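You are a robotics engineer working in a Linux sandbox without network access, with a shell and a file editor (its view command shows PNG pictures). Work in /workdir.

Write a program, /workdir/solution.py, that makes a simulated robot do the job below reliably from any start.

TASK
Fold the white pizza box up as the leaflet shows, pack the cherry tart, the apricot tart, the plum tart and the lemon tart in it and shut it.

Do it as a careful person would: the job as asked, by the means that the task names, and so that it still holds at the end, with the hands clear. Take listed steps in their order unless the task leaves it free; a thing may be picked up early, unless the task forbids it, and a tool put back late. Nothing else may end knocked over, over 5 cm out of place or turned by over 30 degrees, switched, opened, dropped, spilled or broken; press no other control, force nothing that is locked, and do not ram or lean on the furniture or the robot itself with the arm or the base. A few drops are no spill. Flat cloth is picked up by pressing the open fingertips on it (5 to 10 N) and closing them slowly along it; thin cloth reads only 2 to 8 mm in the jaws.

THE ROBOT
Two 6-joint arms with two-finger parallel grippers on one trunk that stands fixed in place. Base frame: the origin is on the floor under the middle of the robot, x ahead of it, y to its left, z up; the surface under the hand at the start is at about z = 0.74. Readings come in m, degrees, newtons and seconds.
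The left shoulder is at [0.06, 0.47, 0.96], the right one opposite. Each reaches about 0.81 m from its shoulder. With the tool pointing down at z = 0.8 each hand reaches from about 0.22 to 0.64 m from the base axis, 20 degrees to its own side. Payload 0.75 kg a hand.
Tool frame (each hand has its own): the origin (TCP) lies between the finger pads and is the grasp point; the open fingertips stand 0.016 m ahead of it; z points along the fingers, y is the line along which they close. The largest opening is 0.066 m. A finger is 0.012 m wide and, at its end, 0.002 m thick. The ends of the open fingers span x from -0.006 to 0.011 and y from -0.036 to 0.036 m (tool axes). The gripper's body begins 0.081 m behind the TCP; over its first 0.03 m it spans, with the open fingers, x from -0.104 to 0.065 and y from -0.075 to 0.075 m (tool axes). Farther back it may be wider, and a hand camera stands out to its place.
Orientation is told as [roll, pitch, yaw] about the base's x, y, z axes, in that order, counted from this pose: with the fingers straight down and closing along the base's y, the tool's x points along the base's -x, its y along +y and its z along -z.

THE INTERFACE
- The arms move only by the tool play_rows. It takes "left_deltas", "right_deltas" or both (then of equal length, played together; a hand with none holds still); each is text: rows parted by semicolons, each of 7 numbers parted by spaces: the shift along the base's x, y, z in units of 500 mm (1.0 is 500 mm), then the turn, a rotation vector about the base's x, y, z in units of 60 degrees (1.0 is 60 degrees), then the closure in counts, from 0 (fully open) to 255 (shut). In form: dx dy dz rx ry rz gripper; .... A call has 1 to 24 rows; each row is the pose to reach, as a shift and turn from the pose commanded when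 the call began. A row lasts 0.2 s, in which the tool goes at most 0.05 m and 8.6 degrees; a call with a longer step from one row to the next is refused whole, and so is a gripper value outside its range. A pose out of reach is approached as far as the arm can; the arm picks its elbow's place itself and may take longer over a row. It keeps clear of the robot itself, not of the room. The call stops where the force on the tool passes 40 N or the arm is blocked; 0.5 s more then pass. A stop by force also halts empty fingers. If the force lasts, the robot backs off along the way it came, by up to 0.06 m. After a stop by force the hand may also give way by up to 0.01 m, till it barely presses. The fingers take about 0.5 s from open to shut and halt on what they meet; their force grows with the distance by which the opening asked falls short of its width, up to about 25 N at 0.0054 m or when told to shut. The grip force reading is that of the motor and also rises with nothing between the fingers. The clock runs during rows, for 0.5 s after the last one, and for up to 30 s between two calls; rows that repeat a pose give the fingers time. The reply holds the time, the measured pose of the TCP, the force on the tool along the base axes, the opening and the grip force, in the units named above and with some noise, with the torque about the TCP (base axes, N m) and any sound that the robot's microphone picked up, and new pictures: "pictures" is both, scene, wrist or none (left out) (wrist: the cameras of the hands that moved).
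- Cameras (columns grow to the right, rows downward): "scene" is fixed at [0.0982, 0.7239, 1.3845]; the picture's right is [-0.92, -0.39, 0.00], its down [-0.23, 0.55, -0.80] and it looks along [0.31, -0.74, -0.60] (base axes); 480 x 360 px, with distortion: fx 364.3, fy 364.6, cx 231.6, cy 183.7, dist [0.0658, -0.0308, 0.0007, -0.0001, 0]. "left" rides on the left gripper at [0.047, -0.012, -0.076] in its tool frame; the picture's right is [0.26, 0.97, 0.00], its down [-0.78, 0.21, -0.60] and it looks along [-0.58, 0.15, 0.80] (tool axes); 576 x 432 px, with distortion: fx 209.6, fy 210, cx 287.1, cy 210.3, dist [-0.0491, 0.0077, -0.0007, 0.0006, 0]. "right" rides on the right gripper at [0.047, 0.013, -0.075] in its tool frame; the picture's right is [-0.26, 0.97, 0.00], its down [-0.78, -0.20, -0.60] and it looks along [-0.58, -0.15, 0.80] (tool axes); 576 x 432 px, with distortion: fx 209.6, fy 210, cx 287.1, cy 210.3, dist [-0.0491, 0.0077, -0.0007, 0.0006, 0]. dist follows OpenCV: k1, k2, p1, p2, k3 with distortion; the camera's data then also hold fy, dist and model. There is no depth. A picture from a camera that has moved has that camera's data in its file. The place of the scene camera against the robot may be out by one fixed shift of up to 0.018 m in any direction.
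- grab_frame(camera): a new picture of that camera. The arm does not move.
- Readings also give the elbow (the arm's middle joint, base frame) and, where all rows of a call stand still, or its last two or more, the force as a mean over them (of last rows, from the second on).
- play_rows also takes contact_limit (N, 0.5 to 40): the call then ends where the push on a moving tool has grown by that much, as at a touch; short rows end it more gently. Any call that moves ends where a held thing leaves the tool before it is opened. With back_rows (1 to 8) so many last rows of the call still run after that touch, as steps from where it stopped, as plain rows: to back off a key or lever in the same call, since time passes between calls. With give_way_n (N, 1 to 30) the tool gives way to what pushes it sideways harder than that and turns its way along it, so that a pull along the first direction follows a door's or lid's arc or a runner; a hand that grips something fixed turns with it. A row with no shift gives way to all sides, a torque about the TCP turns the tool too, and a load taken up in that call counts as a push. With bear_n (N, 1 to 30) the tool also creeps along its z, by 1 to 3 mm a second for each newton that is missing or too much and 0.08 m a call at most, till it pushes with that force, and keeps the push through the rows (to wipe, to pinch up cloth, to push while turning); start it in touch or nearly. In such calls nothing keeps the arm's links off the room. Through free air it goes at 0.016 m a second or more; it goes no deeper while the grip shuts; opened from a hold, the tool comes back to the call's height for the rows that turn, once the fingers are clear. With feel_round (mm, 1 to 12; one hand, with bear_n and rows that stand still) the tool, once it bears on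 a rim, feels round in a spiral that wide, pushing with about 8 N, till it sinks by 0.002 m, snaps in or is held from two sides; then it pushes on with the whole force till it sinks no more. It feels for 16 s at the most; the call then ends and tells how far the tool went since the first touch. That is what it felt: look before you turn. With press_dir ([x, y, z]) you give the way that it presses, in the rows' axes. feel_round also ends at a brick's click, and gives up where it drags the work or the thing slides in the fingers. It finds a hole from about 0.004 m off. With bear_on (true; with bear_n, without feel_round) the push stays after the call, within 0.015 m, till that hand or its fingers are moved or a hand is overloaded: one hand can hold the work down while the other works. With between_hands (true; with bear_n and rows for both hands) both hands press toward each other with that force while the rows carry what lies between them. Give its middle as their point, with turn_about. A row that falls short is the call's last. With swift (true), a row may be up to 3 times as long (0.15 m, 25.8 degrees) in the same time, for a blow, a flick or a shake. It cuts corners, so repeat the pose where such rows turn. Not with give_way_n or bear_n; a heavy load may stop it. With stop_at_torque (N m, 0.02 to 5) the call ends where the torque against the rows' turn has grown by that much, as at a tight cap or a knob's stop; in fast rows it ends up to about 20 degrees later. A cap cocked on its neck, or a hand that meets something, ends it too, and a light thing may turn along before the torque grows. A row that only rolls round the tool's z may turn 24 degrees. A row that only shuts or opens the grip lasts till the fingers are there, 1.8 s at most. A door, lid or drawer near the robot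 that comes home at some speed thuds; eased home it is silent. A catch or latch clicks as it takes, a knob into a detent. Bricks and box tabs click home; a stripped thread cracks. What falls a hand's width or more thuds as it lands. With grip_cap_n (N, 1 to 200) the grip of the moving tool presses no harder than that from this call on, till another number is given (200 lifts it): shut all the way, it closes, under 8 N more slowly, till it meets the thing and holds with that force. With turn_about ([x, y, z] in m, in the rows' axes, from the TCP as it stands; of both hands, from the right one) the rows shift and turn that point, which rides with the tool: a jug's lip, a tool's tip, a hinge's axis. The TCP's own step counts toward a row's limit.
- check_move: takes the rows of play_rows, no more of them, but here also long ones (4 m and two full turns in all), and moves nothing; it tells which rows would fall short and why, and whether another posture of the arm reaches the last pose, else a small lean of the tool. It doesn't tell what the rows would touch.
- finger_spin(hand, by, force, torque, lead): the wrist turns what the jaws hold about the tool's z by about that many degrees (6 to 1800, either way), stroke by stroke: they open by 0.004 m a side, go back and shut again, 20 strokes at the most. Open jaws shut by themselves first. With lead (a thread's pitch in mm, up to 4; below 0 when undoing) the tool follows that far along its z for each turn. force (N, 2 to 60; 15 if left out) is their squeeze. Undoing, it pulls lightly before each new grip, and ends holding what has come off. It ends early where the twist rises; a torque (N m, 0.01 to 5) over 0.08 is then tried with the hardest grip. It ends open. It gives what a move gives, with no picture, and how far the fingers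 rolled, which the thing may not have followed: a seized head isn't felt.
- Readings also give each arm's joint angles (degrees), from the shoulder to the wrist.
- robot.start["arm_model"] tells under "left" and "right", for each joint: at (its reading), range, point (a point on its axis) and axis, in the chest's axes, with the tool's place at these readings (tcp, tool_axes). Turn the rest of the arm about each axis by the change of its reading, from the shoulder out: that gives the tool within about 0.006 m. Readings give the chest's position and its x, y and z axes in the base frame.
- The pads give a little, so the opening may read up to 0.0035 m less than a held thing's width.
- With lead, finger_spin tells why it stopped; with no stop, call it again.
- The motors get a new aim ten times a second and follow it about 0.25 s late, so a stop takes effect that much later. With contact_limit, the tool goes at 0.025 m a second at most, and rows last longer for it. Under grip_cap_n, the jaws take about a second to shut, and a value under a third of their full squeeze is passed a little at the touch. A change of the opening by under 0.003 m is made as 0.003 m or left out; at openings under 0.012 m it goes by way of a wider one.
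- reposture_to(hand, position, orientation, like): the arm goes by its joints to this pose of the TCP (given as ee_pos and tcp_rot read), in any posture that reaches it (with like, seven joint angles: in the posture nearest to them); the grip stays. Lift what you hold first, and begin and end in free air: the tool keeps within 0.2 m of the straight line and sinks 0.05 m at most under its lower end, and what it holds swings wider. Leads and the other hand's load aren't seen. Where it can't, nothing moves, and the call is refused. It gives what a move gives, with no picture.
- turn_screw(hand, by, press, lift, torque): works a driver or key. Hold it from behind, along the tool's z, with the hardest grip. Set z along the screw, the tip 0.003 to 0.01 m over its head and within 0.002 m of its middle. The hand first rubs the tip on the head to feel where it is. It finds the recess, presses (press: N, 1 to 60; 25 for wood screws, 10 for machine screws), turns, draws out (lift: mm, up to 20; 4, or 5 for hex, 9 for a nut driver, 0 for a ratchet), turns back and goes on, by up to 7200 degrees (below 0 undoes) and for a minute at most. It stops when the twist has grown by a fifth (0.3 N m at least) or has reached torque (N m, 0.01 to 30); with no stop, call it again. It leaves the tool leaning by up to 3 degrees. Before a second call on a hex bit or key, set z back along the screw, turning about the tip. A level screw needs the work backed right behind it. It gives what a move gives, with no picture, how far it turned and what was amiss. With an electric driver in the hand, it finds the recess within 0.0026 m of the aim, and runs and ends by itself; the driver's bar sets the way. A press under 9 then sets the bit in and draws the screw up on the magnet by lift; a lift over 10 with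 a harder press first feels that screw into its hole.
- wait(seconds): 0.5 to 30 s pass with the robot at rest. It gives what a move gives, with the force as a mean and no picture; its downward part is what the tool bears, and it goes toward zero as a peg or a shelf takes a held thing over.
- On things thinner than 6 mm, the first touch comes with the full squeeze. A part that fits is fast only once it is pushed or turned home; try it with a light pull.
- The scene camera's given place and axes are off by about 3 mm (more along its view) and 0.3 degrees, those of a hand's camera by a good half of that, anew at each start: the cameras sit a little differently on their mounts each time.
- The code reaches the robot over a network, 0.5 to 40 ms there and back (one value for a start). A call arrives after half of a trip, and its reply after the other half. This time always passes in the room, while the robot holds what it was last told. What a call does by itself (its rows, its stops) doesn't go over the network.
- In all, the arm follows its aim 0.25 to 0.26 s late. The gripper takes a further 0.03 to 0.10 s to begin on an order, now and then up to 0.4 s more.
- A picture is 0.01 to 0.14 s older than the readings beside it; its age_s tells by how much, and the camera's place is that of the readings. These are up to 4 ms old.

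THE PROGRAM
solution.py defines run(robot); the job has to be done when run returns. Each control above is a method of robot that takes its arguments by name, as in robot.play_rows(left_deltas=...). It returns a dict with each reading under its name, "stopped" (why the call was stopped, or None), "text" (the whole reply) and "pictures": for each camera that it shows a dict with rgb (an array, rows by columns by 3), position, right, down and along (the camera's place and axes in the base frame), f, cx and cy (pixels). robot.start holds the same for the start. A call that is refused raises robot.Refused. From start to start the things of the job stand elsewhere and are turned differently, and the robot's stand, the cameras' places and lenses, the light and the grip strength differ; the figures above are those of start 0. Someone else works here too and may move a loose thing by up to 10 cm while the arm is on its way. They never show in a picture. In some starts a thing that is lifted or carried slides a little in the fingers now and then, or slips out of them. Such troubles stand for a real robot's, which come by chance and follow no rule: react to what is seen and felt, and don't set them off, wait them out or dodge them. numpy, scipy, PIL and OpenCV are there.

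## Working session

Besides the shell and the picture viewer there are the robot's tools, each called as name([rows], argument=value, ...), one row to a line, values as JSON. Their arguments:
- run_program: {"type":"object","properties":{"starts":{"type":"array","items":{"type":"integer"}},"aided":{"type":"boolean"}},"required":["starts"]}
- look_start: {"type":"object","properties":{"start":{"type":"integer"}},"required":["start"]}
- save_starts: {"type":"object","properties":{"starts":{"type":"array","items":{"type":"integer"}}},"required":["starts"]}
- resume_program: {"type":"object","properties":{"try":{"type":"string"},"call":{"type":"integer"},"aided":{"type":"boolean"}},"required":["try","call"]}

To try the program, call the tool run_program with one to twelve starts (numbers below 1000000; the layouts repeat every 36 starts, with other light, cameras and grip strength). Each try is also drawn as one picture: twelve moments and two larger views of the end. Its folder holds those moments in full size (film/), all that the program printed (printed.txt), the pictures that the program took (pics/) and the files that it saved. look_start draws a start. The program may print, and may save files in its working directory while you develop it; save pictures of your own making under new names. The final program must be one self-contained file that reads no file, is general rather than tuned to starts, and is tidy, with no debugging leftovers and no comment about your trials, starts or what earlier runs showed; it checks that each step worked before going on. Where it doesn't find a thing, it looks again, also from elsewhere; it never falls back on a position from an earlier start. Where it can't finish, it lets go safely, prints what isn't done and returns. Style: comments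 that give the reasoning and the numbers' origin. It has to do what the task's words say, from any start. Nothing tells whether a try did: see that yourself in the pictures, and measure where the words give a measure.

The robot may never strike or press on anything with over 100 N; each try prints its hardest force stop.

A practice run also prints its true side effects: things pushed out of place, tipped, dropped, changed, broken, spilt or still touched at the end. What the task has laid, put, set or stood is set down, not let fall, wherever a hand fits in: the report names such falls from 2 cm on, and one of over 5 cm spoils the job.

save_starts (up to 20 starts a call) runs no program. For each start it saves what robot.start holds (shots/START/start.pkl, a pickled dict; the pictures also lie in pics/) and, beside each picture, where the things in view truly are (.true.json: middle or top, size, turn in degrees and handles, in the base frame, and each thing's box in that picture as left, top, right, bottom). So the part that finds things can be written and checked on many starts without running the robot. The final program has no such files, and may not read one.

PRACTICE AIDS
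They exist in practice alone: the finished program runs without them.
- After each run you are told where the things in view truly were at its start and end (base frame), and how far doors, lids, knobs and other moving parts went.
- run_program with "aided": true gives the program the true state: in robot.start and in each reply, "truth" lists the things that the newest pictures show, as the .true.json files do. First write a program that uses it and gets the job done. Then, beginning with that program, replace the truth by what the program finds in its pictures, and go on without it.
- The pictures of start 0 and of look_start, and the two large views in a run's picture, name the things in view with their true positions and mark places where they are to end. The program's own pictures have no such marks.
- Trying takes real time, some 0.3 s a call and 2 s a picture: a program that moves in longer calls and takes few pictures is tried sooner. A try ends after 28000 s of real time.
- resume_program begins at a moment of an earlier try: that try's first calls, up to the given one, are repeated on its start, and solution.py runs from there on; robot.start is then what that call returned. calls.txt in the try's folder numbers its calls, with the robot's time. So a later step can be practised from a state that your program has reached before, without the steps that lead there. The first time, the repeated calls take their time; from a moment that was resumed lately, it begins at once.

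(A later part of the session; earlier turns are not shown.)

```bash
cd /workdir && ls && cat mk.sh && wc -l src/*.py
```

```text
__pycache__
cfg.json
mk.sh
o.sh
pics
runs
shots
solution.py
src
src_ctx10
src_ctx12
src_ctx13
src_ctx15
src_ctx9
src_ok096
src_ok101
src_ok117
start0
w
#!/bin/bash
# [PEEK='"a","b"'] mk.sh until tries [run step]  : development build;  mk.sh final : the program alone
cd /workdir
if [ "$1" = final ]; then cat src/p?_*.py > solution.py; else
echo "{\"until\": ${1:-99}, \"tries\": ${2:-3}, \"resume\": [\"${3:-}\", ${4:-0}], \"peek\": [${PEEK:-}]}" > cfg.json
cat src/p?_*.py src/z_dbg.py > solution.py; fi
python3 -m py_compile solution.py && python3 -m pyflakes solution.py 2>/dev/null | grep -v imported; true
   186 src/p1_arm.py
   127 src/p2_box.py
   510 src/p3_see.py
   334 src/p4_move.py
   346 src/p5_fold.py
   613 src/p6_job.py
    91 src/z_dbg.py
  2207 total
```

```bash
cd /workdir && cat src/p6_job.py
```

```text
# ---------------------------------------------------------------------------------------------
# The job.

# Where the box lies (x, y, yaw, with the lid to the left) until its sides stand, until its front
# wall is locked, and from then on: there the arms reach all round the part in hand with their
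# elbows well bent, and keep clear of the robot's own shelf. Last in each line: how far at least
# the box's middle has to be from the table's edge.
STATIONS = np.array([(0.412, -0.115, -6 * DEG, 0.125), (0.403, -0.04, -6 * DEG, 0.105), (0.408, -0.035, 0, 0.112)])
# What the blank and the hands low down take up there, as (half width, least y, most y) in mm
WORK_SPACE = ((150, -205, 372), (45, -380, 392))
# Places of the tarts in the box, far one first; the fingers go into the gaps between them
LID_END_PLACES, FRONT_END_PLACES = ((35, 36), (-33, 36)), ((33, -30), (-33, -30))
TABLE_FRICTION = 0.45   # of the card on the table, measured
GRASP_HEIGHT = 9        # mm: low on the cup, clear of the table
TART_GRIP = 3           # N: a tart weighs about 0.4 N and would keep a dent from 7 N on
# (angle, spread) of the back wall, the lid and the flap; a lid that is let go half way springs open
LID_STATES = {"ajar": ((90, 2), (61, 5), (48, 13)), "ajar or shut": ((88, 2), (80, 15), (60, 18)),
              "shut": ((88, 2), (93, 4), (86, 4)), "sprung": ((52, 4), (45, 13), (45, 13))}


def tarts_show(views):
    """Whether the packed tarts are in sight; a shut lid hides them all."""
    return any(len(find_tarts(view, TABLE + CARD)) > 1 for view in views)


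class Job(Rig):
    def __init__(self, robot):
        super().__init__(robot)
        self.sides_raised = self.lid_creased = False
        self.packed = {}                # name -> its place in the box

    @property
    def lid_hand(self):
        return self.hands["left" if self.world.sense > 0 else "right"]

    @property
    def front_hand(self):
        return self.hands["right" if self.world.sense > 0 else "left"]

    # ---- finding things

    def look_down(self, hand, point, z, lean=None):
        pose = hand.reaching(point, z, hand.best_lean((point, z)) if lean is None else lean, FULL_WIDTH)
        hand.fly(pose)
        hand.arrive(pose)

    def find_blank(self):
        """Find the flat blank anywhere in reach, and learn from it how the arms truly stand."""
        world = self.world
        views = [world.view(name, picture) for name, picture in self.robot.start["pictures"].items()]
        for lookout in ((0.42, 0.2), (0.34, 0.3), (0.5, 0.28), None):
            world.x[PLACE][:2], world.x[YAW] = (0.42, 0), 0
            x, y, yaw = world.search(views, range(-88, 90, 4), 0.35, 0.02)
            # the blank's two ends look much alike from afar; its middle lies 83 mm from the floor's
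            if self.locate(views, [(x, y, yaw), (x - 0.165 * np.sin(yaw), y + 0.165 * np.cos(yaw), yaw + np.pi)], 20):
                break
            if lookout is None:
                raise Failed("the blank is not in sight")
            for hand in self.hands.values():
                self.look_down(hand, np.multiply(lookout, (1, hand.side)), 220)
            views = self.views("scene", *HANDS)

    def calibrate(self):
        """Look at the blank from high and from low, there with the fingertips before the card."""
        spots, scenes = self.drag_spots(), self.views("scene")
        for hand, spot in spots.items():
            self.look_down(hand, self.world.at(*spot), 190)
        scenes += self.observe("scene", *HANDS)[:1]
        for z in (70, 45):
            self.move({hand: [hand.reaching(self.world.at(*spot), z, hand.best_lean((self.world.at(*spot), z)), FULL_WIDTH)]
                       for hand, spot in spots.items()})
            for view in self.observe(*[hand.name for hand in spots]):
                view.arm.learn()
                if self.world.sight_fingertips(view):
                    del spots[self.hands[view.arm.name]]
            if not spots:
                break
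        for view in scenes:
            self.world.aim(view)
        self.edge = max(map(table_edge, scenes))

    def find_box_again(self):
        """Look for the box, folded as it is, up to 0.15 m from where it was."""
        world = self.world
        for away in (210, 130):
            z = max(200, world.top() + 70)
            self.look_down(self.front_hand, world.at(-20, -away), z)
            self.lid_hand.rise(z)
            self.look_down(self.lid_hand, world.at(-20, away + 130), z)
            views = self.views("scene", *HANDS)
            if self.lid_creased:
                self.expect_lid("sprung" if tarts_show(views) else "shut")
            if self.locate(views, [(*world.x[PLACE][:2], world.x[YAW]), world.search(views, range(-32, 33, 4), 0.15, 0.005)], 8):
                return
        raise Failed("the box is not in sight")

    def find_tart(self, name):
        """Where a tart is; if that isn't known, each hand searches its own side of the table."""
        z = max(240, self.world.top() + 50)
        # (x, y, lean): together these views cover the table from the robot's shelf to the end of its reach
        lookouts = [(hand, np.array([x, y * hand.side]), lean) for hand in self.hands.values() for x, y, lean in (
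            (0.43, 0.42, 4), (0.36, 0.42, -15), (0.43, 0.26, 4), (0.36, 0.3, -20), (0.56, 0.42, 4), (0.56, 0.26, 4), (0.3, 0.26, 4))]
        # the red and the purple tart are tried on the left first only to save time
        lookouts.sort(key=lambda lookout: (lookout[0].side > 0) != (name in ("cherry", "plum")))
        for hand, point, lean in [(self.front_hand, self.world.at(0, -50), 4)] * self.world.locked + lookouts:
            if name in self.tarts:
                break
            hand.rise(z)
            self.look_down(hand, point, z, lean)
            self.note_tarts(self.views(hand.name, "scene"))
        if name not in self.tarts:
            raise Failed(f"the {name} tart is not in sight")
        return self.tarts[name][0]

    # ---- handling tarts

    def hand_for(self, point):
        return self.hands["left" if point[1] > self.world.at(0, 40)[1] else "right"]

    def grasp_pose(self, hand, point, lean):
        """Beside the robot's own shelf (x under 0.19) the jaws close along it and lean away from it."""
        pose = hand.reaching(point, GRASP_HEIGHT, lean, FULL_WIDTH)
        if point[0] < 0.28:
            pose = pose._replace(axes=frame([sin(lean), 0, -cos(lean)], np.array([0, 1.0, 0])))
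        return pose.shifted(pose.axes[:, 2] * [1, 1, 0] * 8 * MM)

    def pick(self, hand, name, lean):
        """Look at a tart closely, follow it if it has been moved a little, and grip it gently."""
        point = self.find_tart(name)
        hand.rise(self.world.top() + 50)
        hand.fly(self.grasp_pose(hand, point, lean).backed(130))
        for back in (100, 50, 50):
            hand.arrive(self.grasp_pose(hand, point, lean).backed(back), stride=20)
            views = self.views(hand.name)
            self.tarts.pop(name, None)
            self.note_tarts(views)
            point, shift = self.find_tart(name), np.linalg.norm(self.find_tart(name) - point)
            if shift > 35 * MM or hand.height > 130:
                raise Failed(f"the {name} tart has been moved")
            if back == 50 and shift < 6 * MM:
                break
        pose = self.grasp_pose(hand, point, lean)
        hand.move(pose.backed(30), pose, stride=10)
        hand.move(*[pose.opened(0)] * 6, cap=TART_GRIP)
        hand.tart = name
        del self.tarts[name]
        hand.move(pose.opened(0).raised(30), stride=15)
        self.check_held(hand, name)

    def check_held(self, hand, name):
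        if not 38 < hand.width < 60:
            raise Failed(f"the {name} tart is not in the fingers")

    def put(self, hand, name, pose, opening):
        """Lower a tart until it just bears on what is under it, and let go."""
        hand.arrive(pose.opened(0).raised(25), stride=15)
        self.check_held(hand, name)
        hand.move(pose.opened(0).pressing(2), stride=6)
        hand.tart = None
        hand.move(*[pose.opened(opening)] * 3, pose.opened(opening).raised(60), stride=10)

    def stations(self):
        """Where the box should lie, now and later: (x, y, yaw)."""
        world = self.world
        x, y, yaw, clear = STATIONS[2 if world.locked else int(self.sides_raised):].T
        return np.column_stack([np.maximum(x, self.edge + clear), y * world.sense,
                                yaw * world.sense + np.round(world.x[YAW] / np.pi) * np.pi])

    def off_station(self):
        return self.stations()[0] - np.r_[self.world.x[PLACE][:2], self.world.x[YAW]]

    def way_to_go(self):
        """How far the box's ends are from where they should be (mm)."""
        change = self.off_station()
        return (np.linalg.norm(change[:2]) + 0.2 * abs(change[2])) / MM

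    def room(self, points):
        """Gap (mm) between tarts at these points and the space that the box and the hands need,
        at the box's stations and on its way there."""
        on_the_way = [(self.stations()[0] - t * self.off_station(), WORK_SPACE[:1]) for t in np.linspace(1, 0, 7)]
        gaps = []
        for (*middle, yaw), spaces in on_the_way + [(station, WORK_SPACE) for station in self.stations()[-2:]]:
            x, y = ((np.atleast_2d(points) - middle) @ turn(UP * yaw)[:2, :2] / MM).T
            gaps += [np.hypot(np.maximum(np.abs(x) - half, 0), np.maximum(np.maximum(least - y, y - most), 0))
                     for half, least, most in spaces]
        return np.min(gaps, 0) - TART_RADIUS / MM

    def handy(self, hand, point):
        """Whether a tart there can be taken with the small lean that packing needs."""
        return point[0] > 0.28 and hand.ease(hand.reaching(point, GRASP_HEIGHT, 15)) > -3

    def note_packed(self, name, point):
        """Count a tart as packed if it stands within the walls, whether set down or slipped there."""
        place = self.world.local(np.r_[point, TABLE])[:2]
        if self.world.locked and np.abs(place).max() < 68:
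            self.packed[name] = place

    def free_place(self, hand):
        """The first free place in the box, shifted as far as the tarts in it make needful."""
        def gaps(points):
            return np.linalg.norm(points[:, None] - [*self.packed.values(), (1000, 0)], axis=2).min(1)

        places = np.array(LID_END_PLACES + FRONT_END_PLACES if hand is self.lid_hand else FRONT_END_PLACES + LID_END_PLACES)
        place = places[np.minimum(gaps(places), 55).argmax()]
        grid = np.mgrid[-50:51, -46:53].reshape(2, -1).T
        return grid[np.argmin(np.linalg.norm(grid - place, axis=1) + 10 * np.maximum(63 - gaps(grid), 0))]

    def clear_space(self):
        """Set aside every tart that is in the way or awkward to reach."""
        for name in [name for name in FILLINGS if name not in self.packed]:
            self.note_packed(name, self.find_tart(name))
        for name in [name for name in FILLINGS if name not in self.packed]:
            point = self.find_tart(name)
            hand = self.hand_for(point)
            if self.room(point)[0] > 2 and self.handy(hand, point):
                continue
            # well within the table and short of the leaflet, which stands behind the blank
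            spots = np.mgrid[0.35:0.6:0.01, 0.3:0.52:0.01].reshape(2, -1).T * [1, hand.side]
            others = np.array([middle for other, (middle, _) in self.tarts.items() if other != name] + [(0, 0)])
            tight = np.minimum(self.room(spots) - 20, np.linalg.norm(spots[:, None] - others, axis=2).min(1) / MM - 88)
            cost = np.linalg.norm(spots - point, axis=1) / MM - 20 * np.minimum(tight, 0)
            spot = next(spot for spot in spots[np.argsort(cost)] if self.handy(hand, spot))
            lean = -12 if point[0] < 0.28 else hand.best_lean((point, GRASP_HEIGHT), (spot, GRASP_HEIGHT))
            self.pick(hand, name, lean)
            pose = self.grasp_pose(hand, spot, lean)
            hand.move(pose.opened(0).raised(30), stride=20)
            self.put(hand, name, pose, FULL_WIDTH)
            self.tarts[name] = spot, 5 * MM

    # ---- placing the box

    def drag_spots(self):
        """A flat spot for each hand's fingertips, clear of the robot's shelf and the table's edge."""
        world = self.world

        def spot(y, walls, ys):
            # 35 mm short of a wall that stands, or else short of the blank's outline
            xs = np.arange(0, 51 if max(map(world.angle, walls)) > 5 else 76, 5)
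            return min(((x, other) for x in xs for other in ys), key=lambda spot: np.hypot(spot[0], spot[1] - y) * MM
                       + 10 * max(max(0.33, self.edge + 0.04) - world.at(*spot)[0], 0))

        flat = max(map(world.angle, ("front", "front ear+"))) < 3
        return {self.lid_hand: spot(215, ["wing+"], range(165, 266, 10)),
                self.front_hand: spot(-115, ["side+"], (-125, -115, -75, -45)) if flat else spot(-30, ["side+"], (-45, -30))}

    def drag(self, press):
        """Slide the box to its station under two fingertips, whose friction beats the table's."""
        world, change, starts = self.world, self.off_station(), {}
        for hand, spot in self.drag_spots().items():
            end = self.stations()[0][:2] + turn(UP * change[2])[:2, :2] @ (world.at(*spot) - world.at(0, 0))[:2]
            starts[hand] = spot, hand.best_lean((world.at(*spot), 3), (end, 3), wrist=24)
            hand.fly(hand.reaching(world.at(*spot), 110, starts[hand][1]))
        self.move({hand: [hand.reaching(world.at(*spot), 60, lean)] for hand, (spot, lean) in starts.items()})
        self.observe(*HANDS)
        poses = {hand: hand.reaching(world.at(*spot), CARD / MM, lean) for hand, (spot, lean) in starts.items()}
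        self.move({hand: [pose.raised(12)] for hand, pose in poses.items()}, 20)
        self.move({hand: [pose.pressing(press)] for hand, pose in poses.items()}, 5)
        # Slowly, since card slips less so. The fingertips turn with the box, as they would
        # otherwise hold it from turning.
        middle, change, paths = world.at(0, 0), self.off_station(), {}
        ts = np.linspace(0, 1, 4 + int(self.way_to_go() / 2.5))
        for hand in poses:
            pose = hand.here()
            tips = [middle + t * np.r_[change[:2], 0] + turn(UP * change[2] * t) @ (pose.tip - middle) for t in ts]
            paths[hand] = [Pose(b, pose.axes @ turn(-UP * change[2] * t), 0, press * (TABLE_FRICTION * unit(b - a) - UP))
                           for a, b, t in zip(tips, tips[1:], ts[1:])]
        self.move(paths, 10)
        self.move({hand: [hand.here(), hand.here().raised(100)] for hand in poses}, 20)
        world.place(*self.stations()[0], 12, 3)
        self.observe("scene", *HANDS)

    def centre(self, slack=5):
        """Bring the box within slack (mm) of its station, or twice that if it is slow to follow.
        A firm press trips the force stop now and then, so it is kept for smooth fingertips."""
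< truncated lines 277-310 >
...orld.angle("front") + world.angle("top") + world.angle("inner") < 11:
                Crease(hem.hand, "inner").set_to(10)
            hem.hand.fly(hem.outer(-110, 110, 0, 30))
            hem.crease_top()
            self.observe(*HANDS)
            if world.doubt("top") > VAGUE or world.angle("top") < 40:
                raise Failed("the top of the front wall is not creased")
        if world.angle("front") < 80:
            hem.hand.fly(hem.outer(-100, 115, -10, 30))
            hem.roll_over()
        else:
            hem.hand.fly(hem.outer(3, 110, 0))
            hem.hand.move(hem.outer(3, 60, 0, 0, 30), hem.outer(3, 9, 0, 0, 30), *[hem.outer(3, 9, 0)] * 4, stride=10, cap=FULL_GRIP)
        hem.lock()
        hem.press_home()
        if self.clicks < 1:
            raise Failed("the tabs have not clicked into their slots")
        world.lock()
        self.lid_hand.unhold()

    def crease_wing(self, s):
        """A wing slides in past the side only if it stands at 87 degrees or more."""
        Crease(self.lid_hand, named("wing", s), 260).set_to(86.5)

    def crease_flap(self):
        """Only half creased, the flap springs against the inner wall, and that keeps the lid shut."""
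        Crease(self.lid_hand, "flap").set_to(48)

    def behind_lid(self, angle):
        """The shut fingers on the outside of the lid, which turns with the back wall at this angle.
        Under 12 degrees the gripper's body would come down to the height of a tart."""
        angle = max(angle, 12)
        return self.lid_hand.pose(0, 96.6 + 205 * cos(angle) + 3 * sin(angle), 1.4 + 205 * sin(angle),
                                  -np.interp(angle, (60, 90), (55, 35)))

    def on_lid(self, gape, r, hand=None, lean=-35):
        """The shut fingers r out on the lid, which gapes by this angle from the upright back wall."""
        return (hand or self.lid_hand).pose(0, 97.5 - r * cos(gape) + 3 * sin(gape), 49.4 + r * sin(gape) + 2.6 * cos(gape), lean)

    def lid_slope(self):
        return min(self.world.angle("back") + 0.8 * self.world.angle("lid"), 90)

    def get_behind_lid(self):
        hand, pose = self.lid_hand, self.behind_lid(self.lid_slope() - 10)
        hand.rise(self.world.top() + 50)
        hand.fly(pose.backed(110).raised(max(self.world.top() - 70, 60)))
        hand.arrive(pose.backed(110), pose.shifted(self.world.towards(0, 45 * MM)))
        hand.move(pose, stride=15, cap=FULL_GRIP)

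    def raise_lid(self):
        """Lift the lid by a wing until a finger fits behind it, then push the back wall upright."""
        world, hand = self.world, self.lid_hand
        self.front_hand.hold(0, -22, 25, 14)

        def on_wing(angle, opening=0):
            return hand.pose(-87.6, 96.6 + 172 * cos(angle) - 20 * sin(angle), 1.4 + 172 * sin(angle) + 20 * cos(angle),
                             0.3 * angle - 10, opening, crosswise=True)

        if world.angle("back") < 13:
            hand.fly(on_wing(0, 24).raised(90))
            hand.arrive(on_wing(self.lid_slope(), 24).raised(40))
            self.observe(hand.name)
            start = max(self.lid_slope(), 0)
            hand.move(on_wing(start, 24), *[on_wing(start)] * 4, stride=20, cap=12)
            if not 1.2 < hand.width < 5:
                raise Failed("the wing is not between the fingers")
            world.expect("back", 18, 13)
            world.expect("lid", 4, 3)
            hand.move(*map(on_wing, np.linspace(start, 70, 15)[1:]), stride=20)
            hand.move(*map(on_wing, range(65, 19, -5)), *[on_wing(20, 24)] * 2, on_wing(20, 24).backed(80), stride=20)
            self.observe(*HANDS)
            if world.doubt("back") > VAGUE or world.angle("back") < 13:
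                raise Failed("the lid does not stay lifted")
        self.get_behind_lid()
        world.expect("back", 35, 13)
        hand.move(*map(self.behind_lid, np.linspace(self.lid_slope() - 15, 90, 15)), *[self.on_lid(gape, 150) for gape in (85, 80, 75, 70)], stride=20)
        hand.move(*map(self.behind_lid, (90, 75, 60, 45, 30)), self.behind_lid(27).backed(90), stride=20)
        self.front_hand.unhold()
        self.observe("scene", self.front_hand.name)
        if world.doubt("back") > VAGUE or world.angle("back") < 25:
            raise Failed("the back wall does not stay up")
        hand.park()

    # ---- packing and shutting

    def pack(self, name):
        world = self.world
        self.clear_space()
        if name in self.packed:
            return
        hand = self.hand_for(self.find_tart(name))
        other = self.front_hand if hand is self.lid_hand else self.lid_hand
        if abs(other.here().tip[1]) < 0.3:
            other.park()
        place = self.free_place(hand)
        lean = min(hand.best_lean((self.find_tart(name), GRASP_HEIGHT), (world.at(*place), GRASP_HEIGHT)), 20)
        self.pick(hand, name, lean)

        def goal():
            return self.grasp_pose(hand, world.at(*place), lean).raised(CARD / MM).opened(0)

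        # as low as can be: the one hand has to pass over the raised lid, the other over the front wall
        if hand is self.lid_hand:
            high = world.top() + 30
            way = [hand.here().raised(high - 30), goal().raised(high).shifted(world.towards(0, 0.12))]
        else:
            way = [hand.here().raised(38)]
        hand.arrive(*way, goal().raised(65), stride=25)
        self.check_held(hand, name)
        self.observe(hand.name, "scene")
        self.put(hand, name, goal(), 60)
        seen = find_tarts(self.views(hand.name)[0], TABLE + CARD)
        if name in seen:
            self.note_packed(name, seen[name][0])
        if name not in self.packed:
            raise Failed(f"the {name} tart is not seen in the box")
        hand.move(*[pose.opened(60) for pose in way[::-1]])

    def before_box(self):
        return self.front_hand.pose(-15, -185, 120, 24)

    def expect_lid(self, state):
        for name, (angle, spread) in zip(("back", "lid", "flap"), LID_STATES[state]):
            self.world.expect(name, angle, spread)

    def lid_is_down(self):
        self.expect_lid("ajar or shut")
        self.observe("scene", *HANDS, slid=6)
        return self.world.doubt("lid") < VAGUE and self.world.angle("back") + self.world.angle("lid") > 170

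    def astride(self, gape, r=None, lean=-35):
        """The open fingers, one of them r out on the lid; if no r is given, so far out that at the
        full lean the other one is just behind the back wall."""
        pose = self.on_lid(gape, r or (53.5 + 3 * sin(gape)) / cos(gape), lean=lean)
        return pose.shifted(self.world.towards(0, cos(lean), sin(lean)) * FULL_WIDTH / 2 * MM).opened(FULL_WIDTH)

    def lower_lid(self):
        """Push on the lid far out. While its own crease is new and stiff, the back wall rises first."""
        world, hand = self.world, self.lid_hand
        self.get_behind_lid()
        angles = np.linspace(self.lid_slope(), 90, 11)
        world.expect("back", 40, 13)
        hand.move(*map(self.behind_lid, angles), stride=20)
        self.lid_creased = True
        hand.arrive(*[self.astride(gape, np.interp(gape, (45, 65), (110, 150)), np.interp(gape, (40, 70), (-12, -35)))
                      for gape in range(85, 29, -5)], stride=12)
        self.expect_lid("ajar")
        self.observe("scene", self.front_hand.name)
        hand.move(self.astride(24, lean=-12), self.astride(22, lean=-12), stride=8)

    def lower_sprung_lid(self):
        """A creased lid would give first and jam its wings behind the ears. So the back wall itself
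        is pushed upright, against the other hand, and the fingers then open over the lid."""
        world, hand, front = self.world, self.lid_hand, self.front_hand

        def on_back(angle, opening=0, lean=-55):
            pose = hand.pose(0, 96.6 + 37 * cos(angle) + 2.5 * sin(angle), 1.4 + 37 * sin(angle), lean, opening)
            return pose.shifted(world.towards(0, -cos(lean), -sin(lean)) * opening / 2 * MM)

        front.arrive(front.pose(0, -160, 90, 50), front.pose(0, -125, 35, 50))
        front.move(front.pose(0, -100, 30, 50), stride=10)
        hand.rise(world.top() + 50)
        hand.fly(on_back(40).backed(170).raised(60))
        hand.arrive(on_back(40).backed(130), on_back(40).backed(40))
        hand.move(on_back(40).backed(40), cap=FULL_GRIP)
        hand.guide(*map(on_back, range(40, 91, 10)))
        hand.guide(*[on_back(90, opening) for opening in np.linspace(0, FULL_WIDTH, 9)])
        hand.guide(*[on_back(90, FULL_WIDTH, lean) for lean in (-48, -41, -35)])
        front.arrive(front.pose(0, -150, 50, 50), self.before_box(), stride=20)
        self.expect_lid("ajar")
        self.observe("scene", front.name)

    def tuck_flap(self):
        """One hand holds the lid ajar and keeps the box from sliding, while the other bends the
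        flap in past the inner wall. Only when the lid is half way down may that hand draw back."""
        world, hand, front = self.world, self.lid_hand, self.front_hand

        def flank(y, z, push):
            # leaning by 24 degrees, the flank of the shut fingers is upright and bears on the flap's edge
            return front.pose(0, y - 2, z, 24)._replace(push=world.towards(0, push))

        front.arrive(front.pose(0, -150, 118, 24), flank(-123, 92, 0), stride=20)
        hand.bias = np.zeros(3)
        hand.guide(self.astride(22).pressing(2))
        hand.guide(self.astride(22)._replace(push=world.towards(0, -2, -3)), gain=(0, 0.6))
        for y, z, push in ((-116, 91, 0), (-108, 88, 1), (-96, 70, 3), (-86, 66, 4), (-79, 63, 4), (-78, 58, 4)):
            front.guide(flank(y, z, push), stride=5, gain=(0.6, 0.6))
        # The edge has to slide down the flank, which so near the hinge takes 8 N or more.
        # Its friction then holds the box, and the finger behind the back wall is taken off.
        for press in range(3, 20, 3):
            hand.guide(self.astride(9, lean=-29).pressing(press), stride=5, gain=(0, 0))
            if hand.here().tip[2] < self.astride(11, lean=-29).tip[2]:
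                break
        self.move({front: [flank(-83, 56, 3).shifted(front.bias), flank(-90, 57, 0)],
                   hand: [self.astride(0, lean=-29).pressing(min(press, 10))]}, 3)

    def close_lid(self):
        """The hand on the lid rises only a little until the lid is seen to stay down."""
        hand, front = self.lid_hand, self.front_hand
        for _ in range(4):
            try:
                self.tuck_flap()
            except Failed as trouble:
                print(f"While tucking the flap in: {trouble}.")
            away = front.here().raised(4).shifted(self.world.towards(0, -18 * MM))
            front.arrive(away, away.raised(40), self.before_box(), stride=12)
            hand.move(hand.here(), self.astride(22, lean=-12), stride=8)
            if self.lid_is_down():
                return hand.move(hand.here().raised(30), hand.pose(0, 160, 130, -35, FULL_WIDTH), stride=15)
        raise Failed("the flap does not go in")

    def shut(self):
        front = self.front_hand
        front.fly(self.before_box())
        front.move(self.before_box(), cap=FULL_GRIP)
        try:
            self.observe("scene", front.name)
            if self.world.angle("back") < 75:
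                (self.lower_sprung_lid if self.lid_creased else self.lower_lid)()
                self.close_lid()
            front.arrive(self.on_lid(18, 168, front, 24), self.on_lid(12, 168, front, 24), stride=15)
            front.move(self.on_lid(2, 168, front, 24), self.on_lid(-1.5, 168, front, 24).pressing(3), stride=4)
            front.arrive(self.on_lid(3, 168, front, 24), self.before_box(), stride=15)
            if tarts_show(self.views(front.name)) or not self.lid_is_down():
                raise Failed("the lid does not stay shut")
        except Failed:
            if self.lid_creased:
                self.expect_lid("sprung")
            raise

    # ---- the whole

    def steps(self):
        """(what is to be done, how), in the leaflet's order."""
        yield "finding the blank", self.find_blank
        yield "learning how the arms stand", self.calibrate
        yield "placing the blank", self.centre
        for s in (1, -1):
            yield "raising the sides", self.with_room(self.lid_hand, self.raise_side, s, slack=5)
        yield "folding the back ears in", self.with_room(None, self.fold_ears, "back")
        yield "folding the front ears in", self.with_room(None, self.fold_ears, "front")
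        yield "folding and locking the front wall", self.fold_front
        for s in (1, -1):
            yield "folding the lid's wings", self.with_room(self.front_hand, self.crease_wing, s, slack=11 if s > 0 else 18)
        yield "folding the lid's flap", self.with_room(self.front_hand, self.crease_flap, slack=18)
        # the back wall would jam under ears that rest much short of square
        yield "setting the back ears square", self.with_room(None, self.fold_ears, "back", 154, 86)
        yield "raising the back wall and the lid", self.raise_lid
        for name in FILLINGS:
            yield f"packing the {name} tart", lambda name=name: self.pack(name)
        yield "shutting the lid", self.shut

    def with_room(self, idle, step, *arguments, slack=12):
        """The step, begun with the box at its station, the tarts clear and the idle hand parked."""
        def prepared():
            for hand in self.hands.values():
                hand.unhold()
            self.clear_space()
            self.centre(5 if self.setbacks else slack)
            if idle and abs(idle.here().tip[1]) < 0.38:
                idle.park()
            step(*arguments)
        return prepared

    def let_go(self):
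        for hand in sorted(self.hands.values(), key=lambda hand: hand.pin):
            for _ in range(3):
                try:
                    hand.withdraw()
                    break
                except Failed as trouble:
                    print(f"While letting go: {trouble}.")

    def attempt(self, what, step, tries=10):
        for self.setbacks in range(tries):
            try:
                if self.setbacks and step != self.find_blank:
                    self.find_box_again()
                step()
                return True
            except Failed as trouble:
                print(f"While {what}: {trouble}.")
                self.let_go()
        return False

    def finish(self):
        self.let_go()
        for hand in self.hands.values():
            hand.park()


def run(robot):
    job = Job(robot)
    steps = job.steps()
    for what, step in steps:
        if not job.attempt(what, step):
            print("Not done:", ", ".join(dict.fromkeys([what] + [what for what, _ in steps])) + ".")
            break
    else:
        print("The box is folded, packed and shut.")
    try:
        job.finish()
    except Failed as trouble:
        print(f"While clearing the hands: {trouble}.")
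```

```bash
cd /workdir && sed -n 270,315p src/p6_job.py; cat src/p4_move.py
```

```text
        self.move({hand: [hand.here(), hand.here().raised(100)] for hand in poses}, 20)
        world.place(*self.stations()[0], 12, 3)
        self.observe("scene", *HANDS)

    def centre(self, slack=5):
        """Bring the box within slack (mm) of its station, or twice that if it is slow to follow.
        A firm press trips the force stop now and then, so it is kept for smooth fingertips."""
        press = max(9 - self.setbacks, 6)
        for allowed in np.linspace(slack, 2 * slack, 8):
            if (np.abs(self.off_station()) < (allowed * MM, (allowed + 6) * MM, (allowed / 4 + 2) * DEG)).all():
                return
            self.clear_space()
            way = self.way_to_go()
            self.drag(press)
            if self.way_to_go() > way / 2:
                press = min(press + 4, 16)
        raise Failed("the box does not slide to its station")

    # ---- folding

    def raise_side(self, s):
        """A side is taken near its front end, which the arm reaches more easily."""
        Crease(self.front_hand, named("side", s), -78 if s > 0 else -70).set_to(74)
        self.sides_raised = s < 0

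    def fold_ears(self, end, farthest=135, rest=60):
        holder, hand = (self.lid_hand, self.front_hand)[::1 if end == "front" else -1]
        e = -1 if end == "front" else 1
        hand.fly(hand.pose(0, e * 150, 120, -28 * e))
        holder.hold(0, *((30, -30, 20) if end == "front" else (-22, 25, 14)))
        hand.arrive(hand.pose(-30, e * 120, 90, -28 * e))
        self.observe(*HANDS)
        for s in SIDES:
            swing_ear(hand, end, s, 45, farthest, rest)
        hand.rise(100)

    def fold_front(self):
        world, hem = self.world, Hem(self.front_hand)
        self.lid_hand.hold(0, 30, -30, 20)
        if world.angle("top") < 40:
            if world.angle("front") + world.angle("top") + world.angle("inner") < 11:
                Crease(hem.hand, "inner").set_to(10)
            hem.hand.fly(hem.outer(-110, 110, 0, 30))
            hem.crease_top()
            self.observe(*HANDS)
            if world.doubt("top") > VAGUE or world.angle("top") < 40:


# ---------------------------------------------------------------------------------------------
# Moving. Paths are laid out for the true fingertips, turned into joint angles, and sent with
# the lead that the soft joints need.

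class Failed(Exception):
    """A move ended early, or a step did not have the effect that it should."""


class Refusal(Failed):
    """The robot would not begin a move."""


class Pose(NamedTuple):
    tip: np.ndarray                     # middle of the fingertips
    axes: np.ndarray
    opening: float = 0.0                # mm
    push: np.ndarray = np.zeros(3)      # force of the fingertips on the work

    def shifted(self, shift):
        return self._replace(tip=self.tip + shift)

    def raised(self, mm):
        return self._replace(tip=self.tip + UP * mm * MM, push=np.zeros(3))

    def backed(self, mm):
        return self._replace(tip=self.tip - self.axes[:, 2] * mm * MM, push=np.zeros(3))

    def opened(self, mm):
        return self._replace(opening=mm)

    def pressing(self, newtons):
        return self._replace(push=-UP * newtons)


USUAL = np.array([45, 35, 90, 0, 50, 30]) * DEG     # elbow up, wrist unflipped, for either arm
FULL_GRIP = 200                                     # lifts the cap on the grip
FITTING = 0.6       # share of the outline in place: a right fit gives about 0.9, a wrong one under 0.5


def frame(z, y):
    """Tool axes with z as given and y as near to the given one as can be."""
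    z = unit(z)
    y = unit(y - z * np.dot(y, z))
    return np.column_stack([np.cross(y, z), y, z])


def between(a, b, t):
    return a[0] + (b[0] - a[0]) * t, turn(turn_of(b[1] @ a[1].T) * t) @ a[1]


def steps_apart(a, b, stride, swing):
    return max(np.linalg.norm(b[0] - a[0]) / stride, np.linalg.norm(turn_of(b[1] @ a[1].T)) / swing)


class Hand:
    """The moves of one hand. Lengths are in millimetres, angles in degrees."""

    def __init__(self, rig, name):
        self.rig, self.name, self.world, self.arm = rig, name, rig.world, rig.world.arms[name]
        self.side = 1 if name == "left" else -1
        self.level = 0.0                # how much too high the fingertips read, found by touch
        self.bias = np.zeros(3)         # see guide
        self.pin = 0                    # N with which it pins the box to the table
        self.tart = None                # name of the tart that it holds

    @property
    def width(self):
        return self.arm.width / MM

    @property
    def height(self):
        return (self.arm.tip_pose()[0][2] - TABLE) / MM - self.level

    def here(self):
        return Pose(*self.arm.tip_pose(), self.arm.opening)

    def pose(self, x, y, z, lean=0.0, opening=0.0, crosswise=False):
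        """A pose in the box's frame; with a lean the fingers point toward the lid's end.

        The jaws close along y, or crosswise along x with the camera on the hand's own side.
        """
        world = self.world
        across = world.towards(self.side, 0) if crosswise else world.towards(0, world.sense)
        return Pose(world.at(x, y, z + self.level), frame(world.towards(0, sin(lean), -cos(lean)), across), opening)

    def reaching(self, point, z, lean, opening=0.0):
        """A pose over a point of the table with the fingers leaning straight away from the shoulder."""
        away = unit(np.r_[point[:2] - self.arm.chain.point[0][:2], 0])
        return Pose(np.r_[point[:2], TABLE + (z + self.level) * MM],
                    frame(away * sin(lean) - UP * cos(lean), np.cross(UP, away)), opening)

    def posture(self, pose):
        """Joint angles for a pose, as near to the usual ones as can be; None if out of reach."""
        solutions = [self.arm.joints_for(pose.tip, pose.axes, USUAL + [0, 0, 0, 0, 0, roll * DEG]) for roll in (0, -90, 90)]
        return min((q for q, miss in solutions if miss < MM), key=lambda q: np.abs(q - USUAL).sum(), default=None)

    def ease(self, pose, wrist=8):
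        """Degrees to spare from a stretched elbow, where the joints' friction alone reads as
        40 N, and from a straight wrist, where the arm can't follow a row."""
        q = self.posture(pose)
        return -90 if q is None else min(q[2] / DEG - 55, q[4] / DEG - wrist, 6)

    def best_lean(self, *spots, wrist=8):
        """The lean nearest to 15 degrees that is easy at all these (point, height)."""
        return max((15, 20, 10, 26, 4, 32, 38, 45), key=lambda lean: min(self.ease(self.reaching(*spot, lean), wrist) for spot in spots))

    def track(self, path, stride):
        """(joint angles, opening, push) for each row along straight lines through the poses."""
        arm = self.arm
        q, last, rows = arm.goal, Pose(*arm.tip_pose(arm.goal), push=arm.push), []
        for pose in path:
            change = pose.push - last.push
            parts = int(max(steps_apart(last, pose, stride * MM, min(6, 0.7 * stride) * DEG), np.linalg.norm(change) / 6)) + 1
            for k in range(1, parts + 1):
                q, miss = arm.joints_for(*between(last, pose, k / parts), q)
                if miss > MM:
                    raise Failed(f"a pose is out of the {self.name} hand's reach")
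                rows.append((q, pose.opening, last.push + change * k / parts))
            last = pose
        return rows

    def move(self, *path, stride=30, cap=None):
        """Go through the poses, stride at most in a row; cap limits the grip from now on."""
        self.rig.move({self: path}, stride, cap)

    def arrive(self, *path, stride=30):
        """Move through free air, and take what the joints fell short by into their lead."""
        self.move(*path, stride=stride)
        self.arm.learn()
        self.bias = np.zeros(3)

    def guide(self, *path, stride=8, gain=(0.6, 0.5)):
        """Move against the card's spring. What the hand misses its aim by, level and upright,
        goes into its next move with these gains."""
        self.move(*[pose.shifted(self.bias) for pose in path], stride=stride)
        self.bias = self.bias + (path[-1].tip - self.here().tip) * np.repeat(gain, (2, 1))

    def rise(self, z):
        """Straight up, or drawing in toward the shoulder where the arm would stretch."""
        if self.height < z - 15:
            above = self.here().raised(z - self.height)
            inward = unit(np.r_[self.arm.chain.point[0][:2] - above.tip[:2], 0])
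            for way in range(0, 101, 20):
                pose = above.shifted(inward * way * MM)
                q, miss = self.arm.joints_for(pose.tip, pose.axes, self.arm.q)
                if miss < MM and q[2] > min(self.arm.q[2], 45 * DEG):
                    break
            self.move(pose)

    def fly(self, pose):
        """Go by the joints to a pose high up; afterwards the commanded pose is known exactly.
        The robot finds no way while the hands are close, so then they draw apart first."""
        self.rise(min(110, (pose.tip[2] - TABLE) / MM))
        for _ in range(2):
            try:
                return self.reposture(pose)
            except Refusal:
                for hand in self.rig.hands.values():
                    if not hand.pin:
                        hand.rise(self.world.top() + 40)
                        hand.move(hand.here().raised(15).shifted(np.array([0, hand.side * 0.05, 0])))
        self.reposture(pose)

    def reposture(self, pose):
        self.world.forget_play(self.arm)
        arm, q = self.arm, self.posture(pose)
        if q is None:
            raise Failed(f"a pose is out of the {self.name} hand's reach")
        way = np.clip((q - arm.q) / (0.3 * DEG), -1, 1)
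        p, R = arm.chain.forward(q + arm.lead(q, way))[:2]
        reply = self.rig.call("reposture_to", hand=self.name, position=p.tolist(), like=np.degrees(np.insert(q, 2, 0)).tolist(),
                              orientation=Rotation.from_matrix(R @ DOWNWARD).as_euler("xyz", degrees=True).tolist())
        arm.goal, arm.way, arm.sent, arm.push = q, way, (p, R), np.zeros(3)
        self.rig.check(reply, [self])

    def park(self):
        """Wait out at the side, high over the tarts and looking down on them."""
        self.rise(self.world.top() + 50)
        self.fly(self.reaching(np.array([0.43, self.side * 0.43]), 260, 0))

    def withdraw(self):
        """Let go of whatever is held or pressed, and draw back along the fingers. They open
        fully, the lower one staying at its height: a wall canted between them would hang on."""
        here, opening = self.here(), FULL_WIDTH if self.width > 1 else 0
        path = [here.opened(width).raised(abs(here.axes[2, 1]) * max(width - self.width, 0) / 2)
                for width in np.linspace(self.width, opening, 5)[1:]]
        pose, self.pin, self.tart = path[-1], 0, None
        self.move(*path, pose, pose.raised(3), stride=10, cap=FULL_GRIP)
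        if self.height < 90:
            self.move(pose.raised(3).backed(45), stride=15)
            self.rise(110)

    def hold(self, x, y, lean, newtons):
        """Pin the box's floor to the table with the shut fingertips."""
        if self.pin:
            return
        self.fly(self.pose(x, y, 120, lean))
        self.arrive(self.pose(x, y, 70, lean), self.pose(x, y, 13, lean))
        self.move(self.pose(x, y, CARD / MM, lean).pressing(6), stride=5)
        self.move(self.here().pressing(newtons), stride=5)
        self.pin = newtons

    def unhold(self):
        if self.pin:
            self.pin = 0
            self.move(self.here(), self.here().raised(100), stride=20)


class Rig:
    """Both hands, the cameras, and what they have shown."""

    def __init__(self, robot):
        self.robot = robot
        self.world = World(robot.start)
        self.hands = {name: Hand(self, name) for name in HANDS}
        self.tarts = {}                 # name -> (middle, its spread)
        self.clicks = 0
        self.setbacks = 0               # failed tries at the step in hand
        self.edge = 0.0                 # x at which the table begins

    def call(self, control, **arguments):
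        try:
            reply = getattr(self.robot, control)(**arguments)
        except self.robot.Refused as refusal:
            raise Refusal(f"the robot refused a move: {refusal}") from None
        for arm in self.world.arms.values():
            arm.read(reply)
        self.clicks += str(reply.get("heard")).count("click")
        return reply

    def check(self, reply, moved):
        """Raise Failed if the call was cut short; False if only the card has slid from the fingers.

        A stop slackens both arms, so a hand that pins the box has to press anew.
        """
        if not reply["stopped"] and "out of reach" not in reply["text"]:
            return True
        harmless = "left the tool" in str(reply["stopped"]) and not any(hand.tart for hand in moved)
        for hand in self.hands.values():
            if hand in moved or reply["stopped"]:
                (hand.arm.slacken if harmless and hand in moved else hand.arm.halt)(np.array(reply[hand.name + "_wrist_force"]))
        for hand in self.hands.values():
            if hand.pin and hand not in moved:
                hand.move(hand.here().pressing(hand.pin), stride=5)
        if not harmless:
            raise Failed(reply["stopped"] or "a row fell short")
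        return False

    def move(self, paths, stride=30, cap=None):
        """Play the paths (hand -> poses) together; the shorter one waits at its end.

        Each joint is led by its friction while it turns. The lead is taken back in two last
        rows, so that a hand at rest presses with just what its lag is worth.
        """
        tracks = {hand: hand.track(path, stride) for hand, path in paths.items()}
        for hand in tracks:
            hand.arm.way = np.zeros(6)
        rows = [{hand: hand.arm.command(*track[min(i, len(track) - 1)], gliding=i <= len(track)) for hand, track in tracks.items()}
                for i in range(max(map(len, tracks.values())) + 2)]
        while rows:
            rows = self.play(rows, cap)

    def play(self, aims, cap):
        """Make one call toward these aims (hand -> place, axes, opening); return those left over."""
        last, rows = {hand: hand.arm.sent for hand in aims[0]}, []
        for aim in aims:
            parts = int(max(steps_apart(last[hand], aim[hand], 0.048, 8.3 * DEG) for hand in aim)) + 1
            rows += [{hand: (*between(last[hand], aim[hand], k / parts), aim[hand][2]) for hand in aim} for k in range(1, parts + 1)]
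            last = aim
        arguments, count = {} if cap is None else {"grip_cap_n": cap}, min(len(rows), 24)
        for hand in last:
            p0, R0 = hand.arm.sent
            arguments[hand.name + "_deltas"] = "; ".join(
                " ".join(f"{v:.6f}" for v in np.r_[(p - p0) / 0.5, turn_of(R @ R0.T) / (60 * DEG)])
                + f" {np.clip(255 * (1 - opening / FULL_WIDTH), 0, 255):.0f}" for p, R, opening in (row[hand] for row in rows[:count]))
        reply = self.call("play_rows", **arguments)
        for hand in last:
            hand.arm.sent = rows[count - 1][hand][:2]
        if self.check(reply, last):
            return rows[count:]
        stop = re.search(r"row (\d+)", reply["stopped"])
        return rows[min(int(stop[1]) if stop else count, len(rows) - 1):]

    def views(self, *cameras):
        return [self.world.view(name, self.robot.grab_frame(camera=name)["pictures"][name]) for name in cameras]

    def note_tarts(self, views):
        """A sighting replaces what is known if it is sharper, or if the tart has plainly moved.
        From afar two fillings may look alike; of two names for one place the sharper one counts."""
        if any(hand.tart for hand in self.hands.values()):
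            return                      # it would be taken for one on the table beyond it
        for view in views:
            for name, (middle, spread) in find_tarts(view).items():
                rivals = [other for other, (place, _) in self.tarts.items() if other != name and np.linalg.norm(place - middle) < 35 * MM]
                known, doubt = self.tarts.get(name, (middle, np.inf))
                if (spread < doubt or np.linalg.norm(middle - known) > 2 * (spread + doubt)) and all(
                        spread < self.tarts[other][1] for other in rivals):
                    self.tarts[name] = middle, spread
                    for other in rivals:
                        del self.tarts[other]

    def fit_best(self, views, doubts, enough=1.0):
        """Fit what is believed to the views, anew after each of these ways of doubting it, until
        a fit is good enough. Keep the best one if it is a right one, and tell whether it is."""
        world, fits = self.world, []
        x, P = world.x.copy(), world.P.copy()
        for doubt in doubts:
            world.x[:], world.P = x, P.copy()
            doubt()
            fits.append((world.fit(views), world.x.copy(), world.P))
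            if fits[-1][0] > enough:
                break
        share, *best = max(fits, key=lambda fit: fit[0])
        world.x[:], world.P = best if share > FITTING else (x, P)
        for view in views:
            world.aim(view)
        if share > FITTING:
            self.note_tarts(views)
        return share > FITTING

    def observe(self, *cameras, earlier=(), slid=4):
        """Take pictures and correct what is believed, by them and by views taken just before;
        slid is how far the box is expected to have slid since it was last seen (mm)."""
        views = [*earlier, *self.views(*cameras)]
        doubts = [(slid, 0, 0), (3 * slid, 0, 0)] + [(2 * slid, x * slid, y * slid) for x, y in ((0, 3), (0, -3), (3, 0), (-3, 0))]
        if not self.fit_best(views, [partial(self.world.loosen, *doubt) for doubt in doubts], 0.84):
            raise Failed("the box is not where it was")
        return views

    def locate(self, views, guesses, shift):
        """Whether the box is found within about shift (mm) of one of the guesses (x, y, yaw)."""
        return self.fit_best(views, [partial(self.world.place, *guess, shift, 3) for guess in guesses])
```

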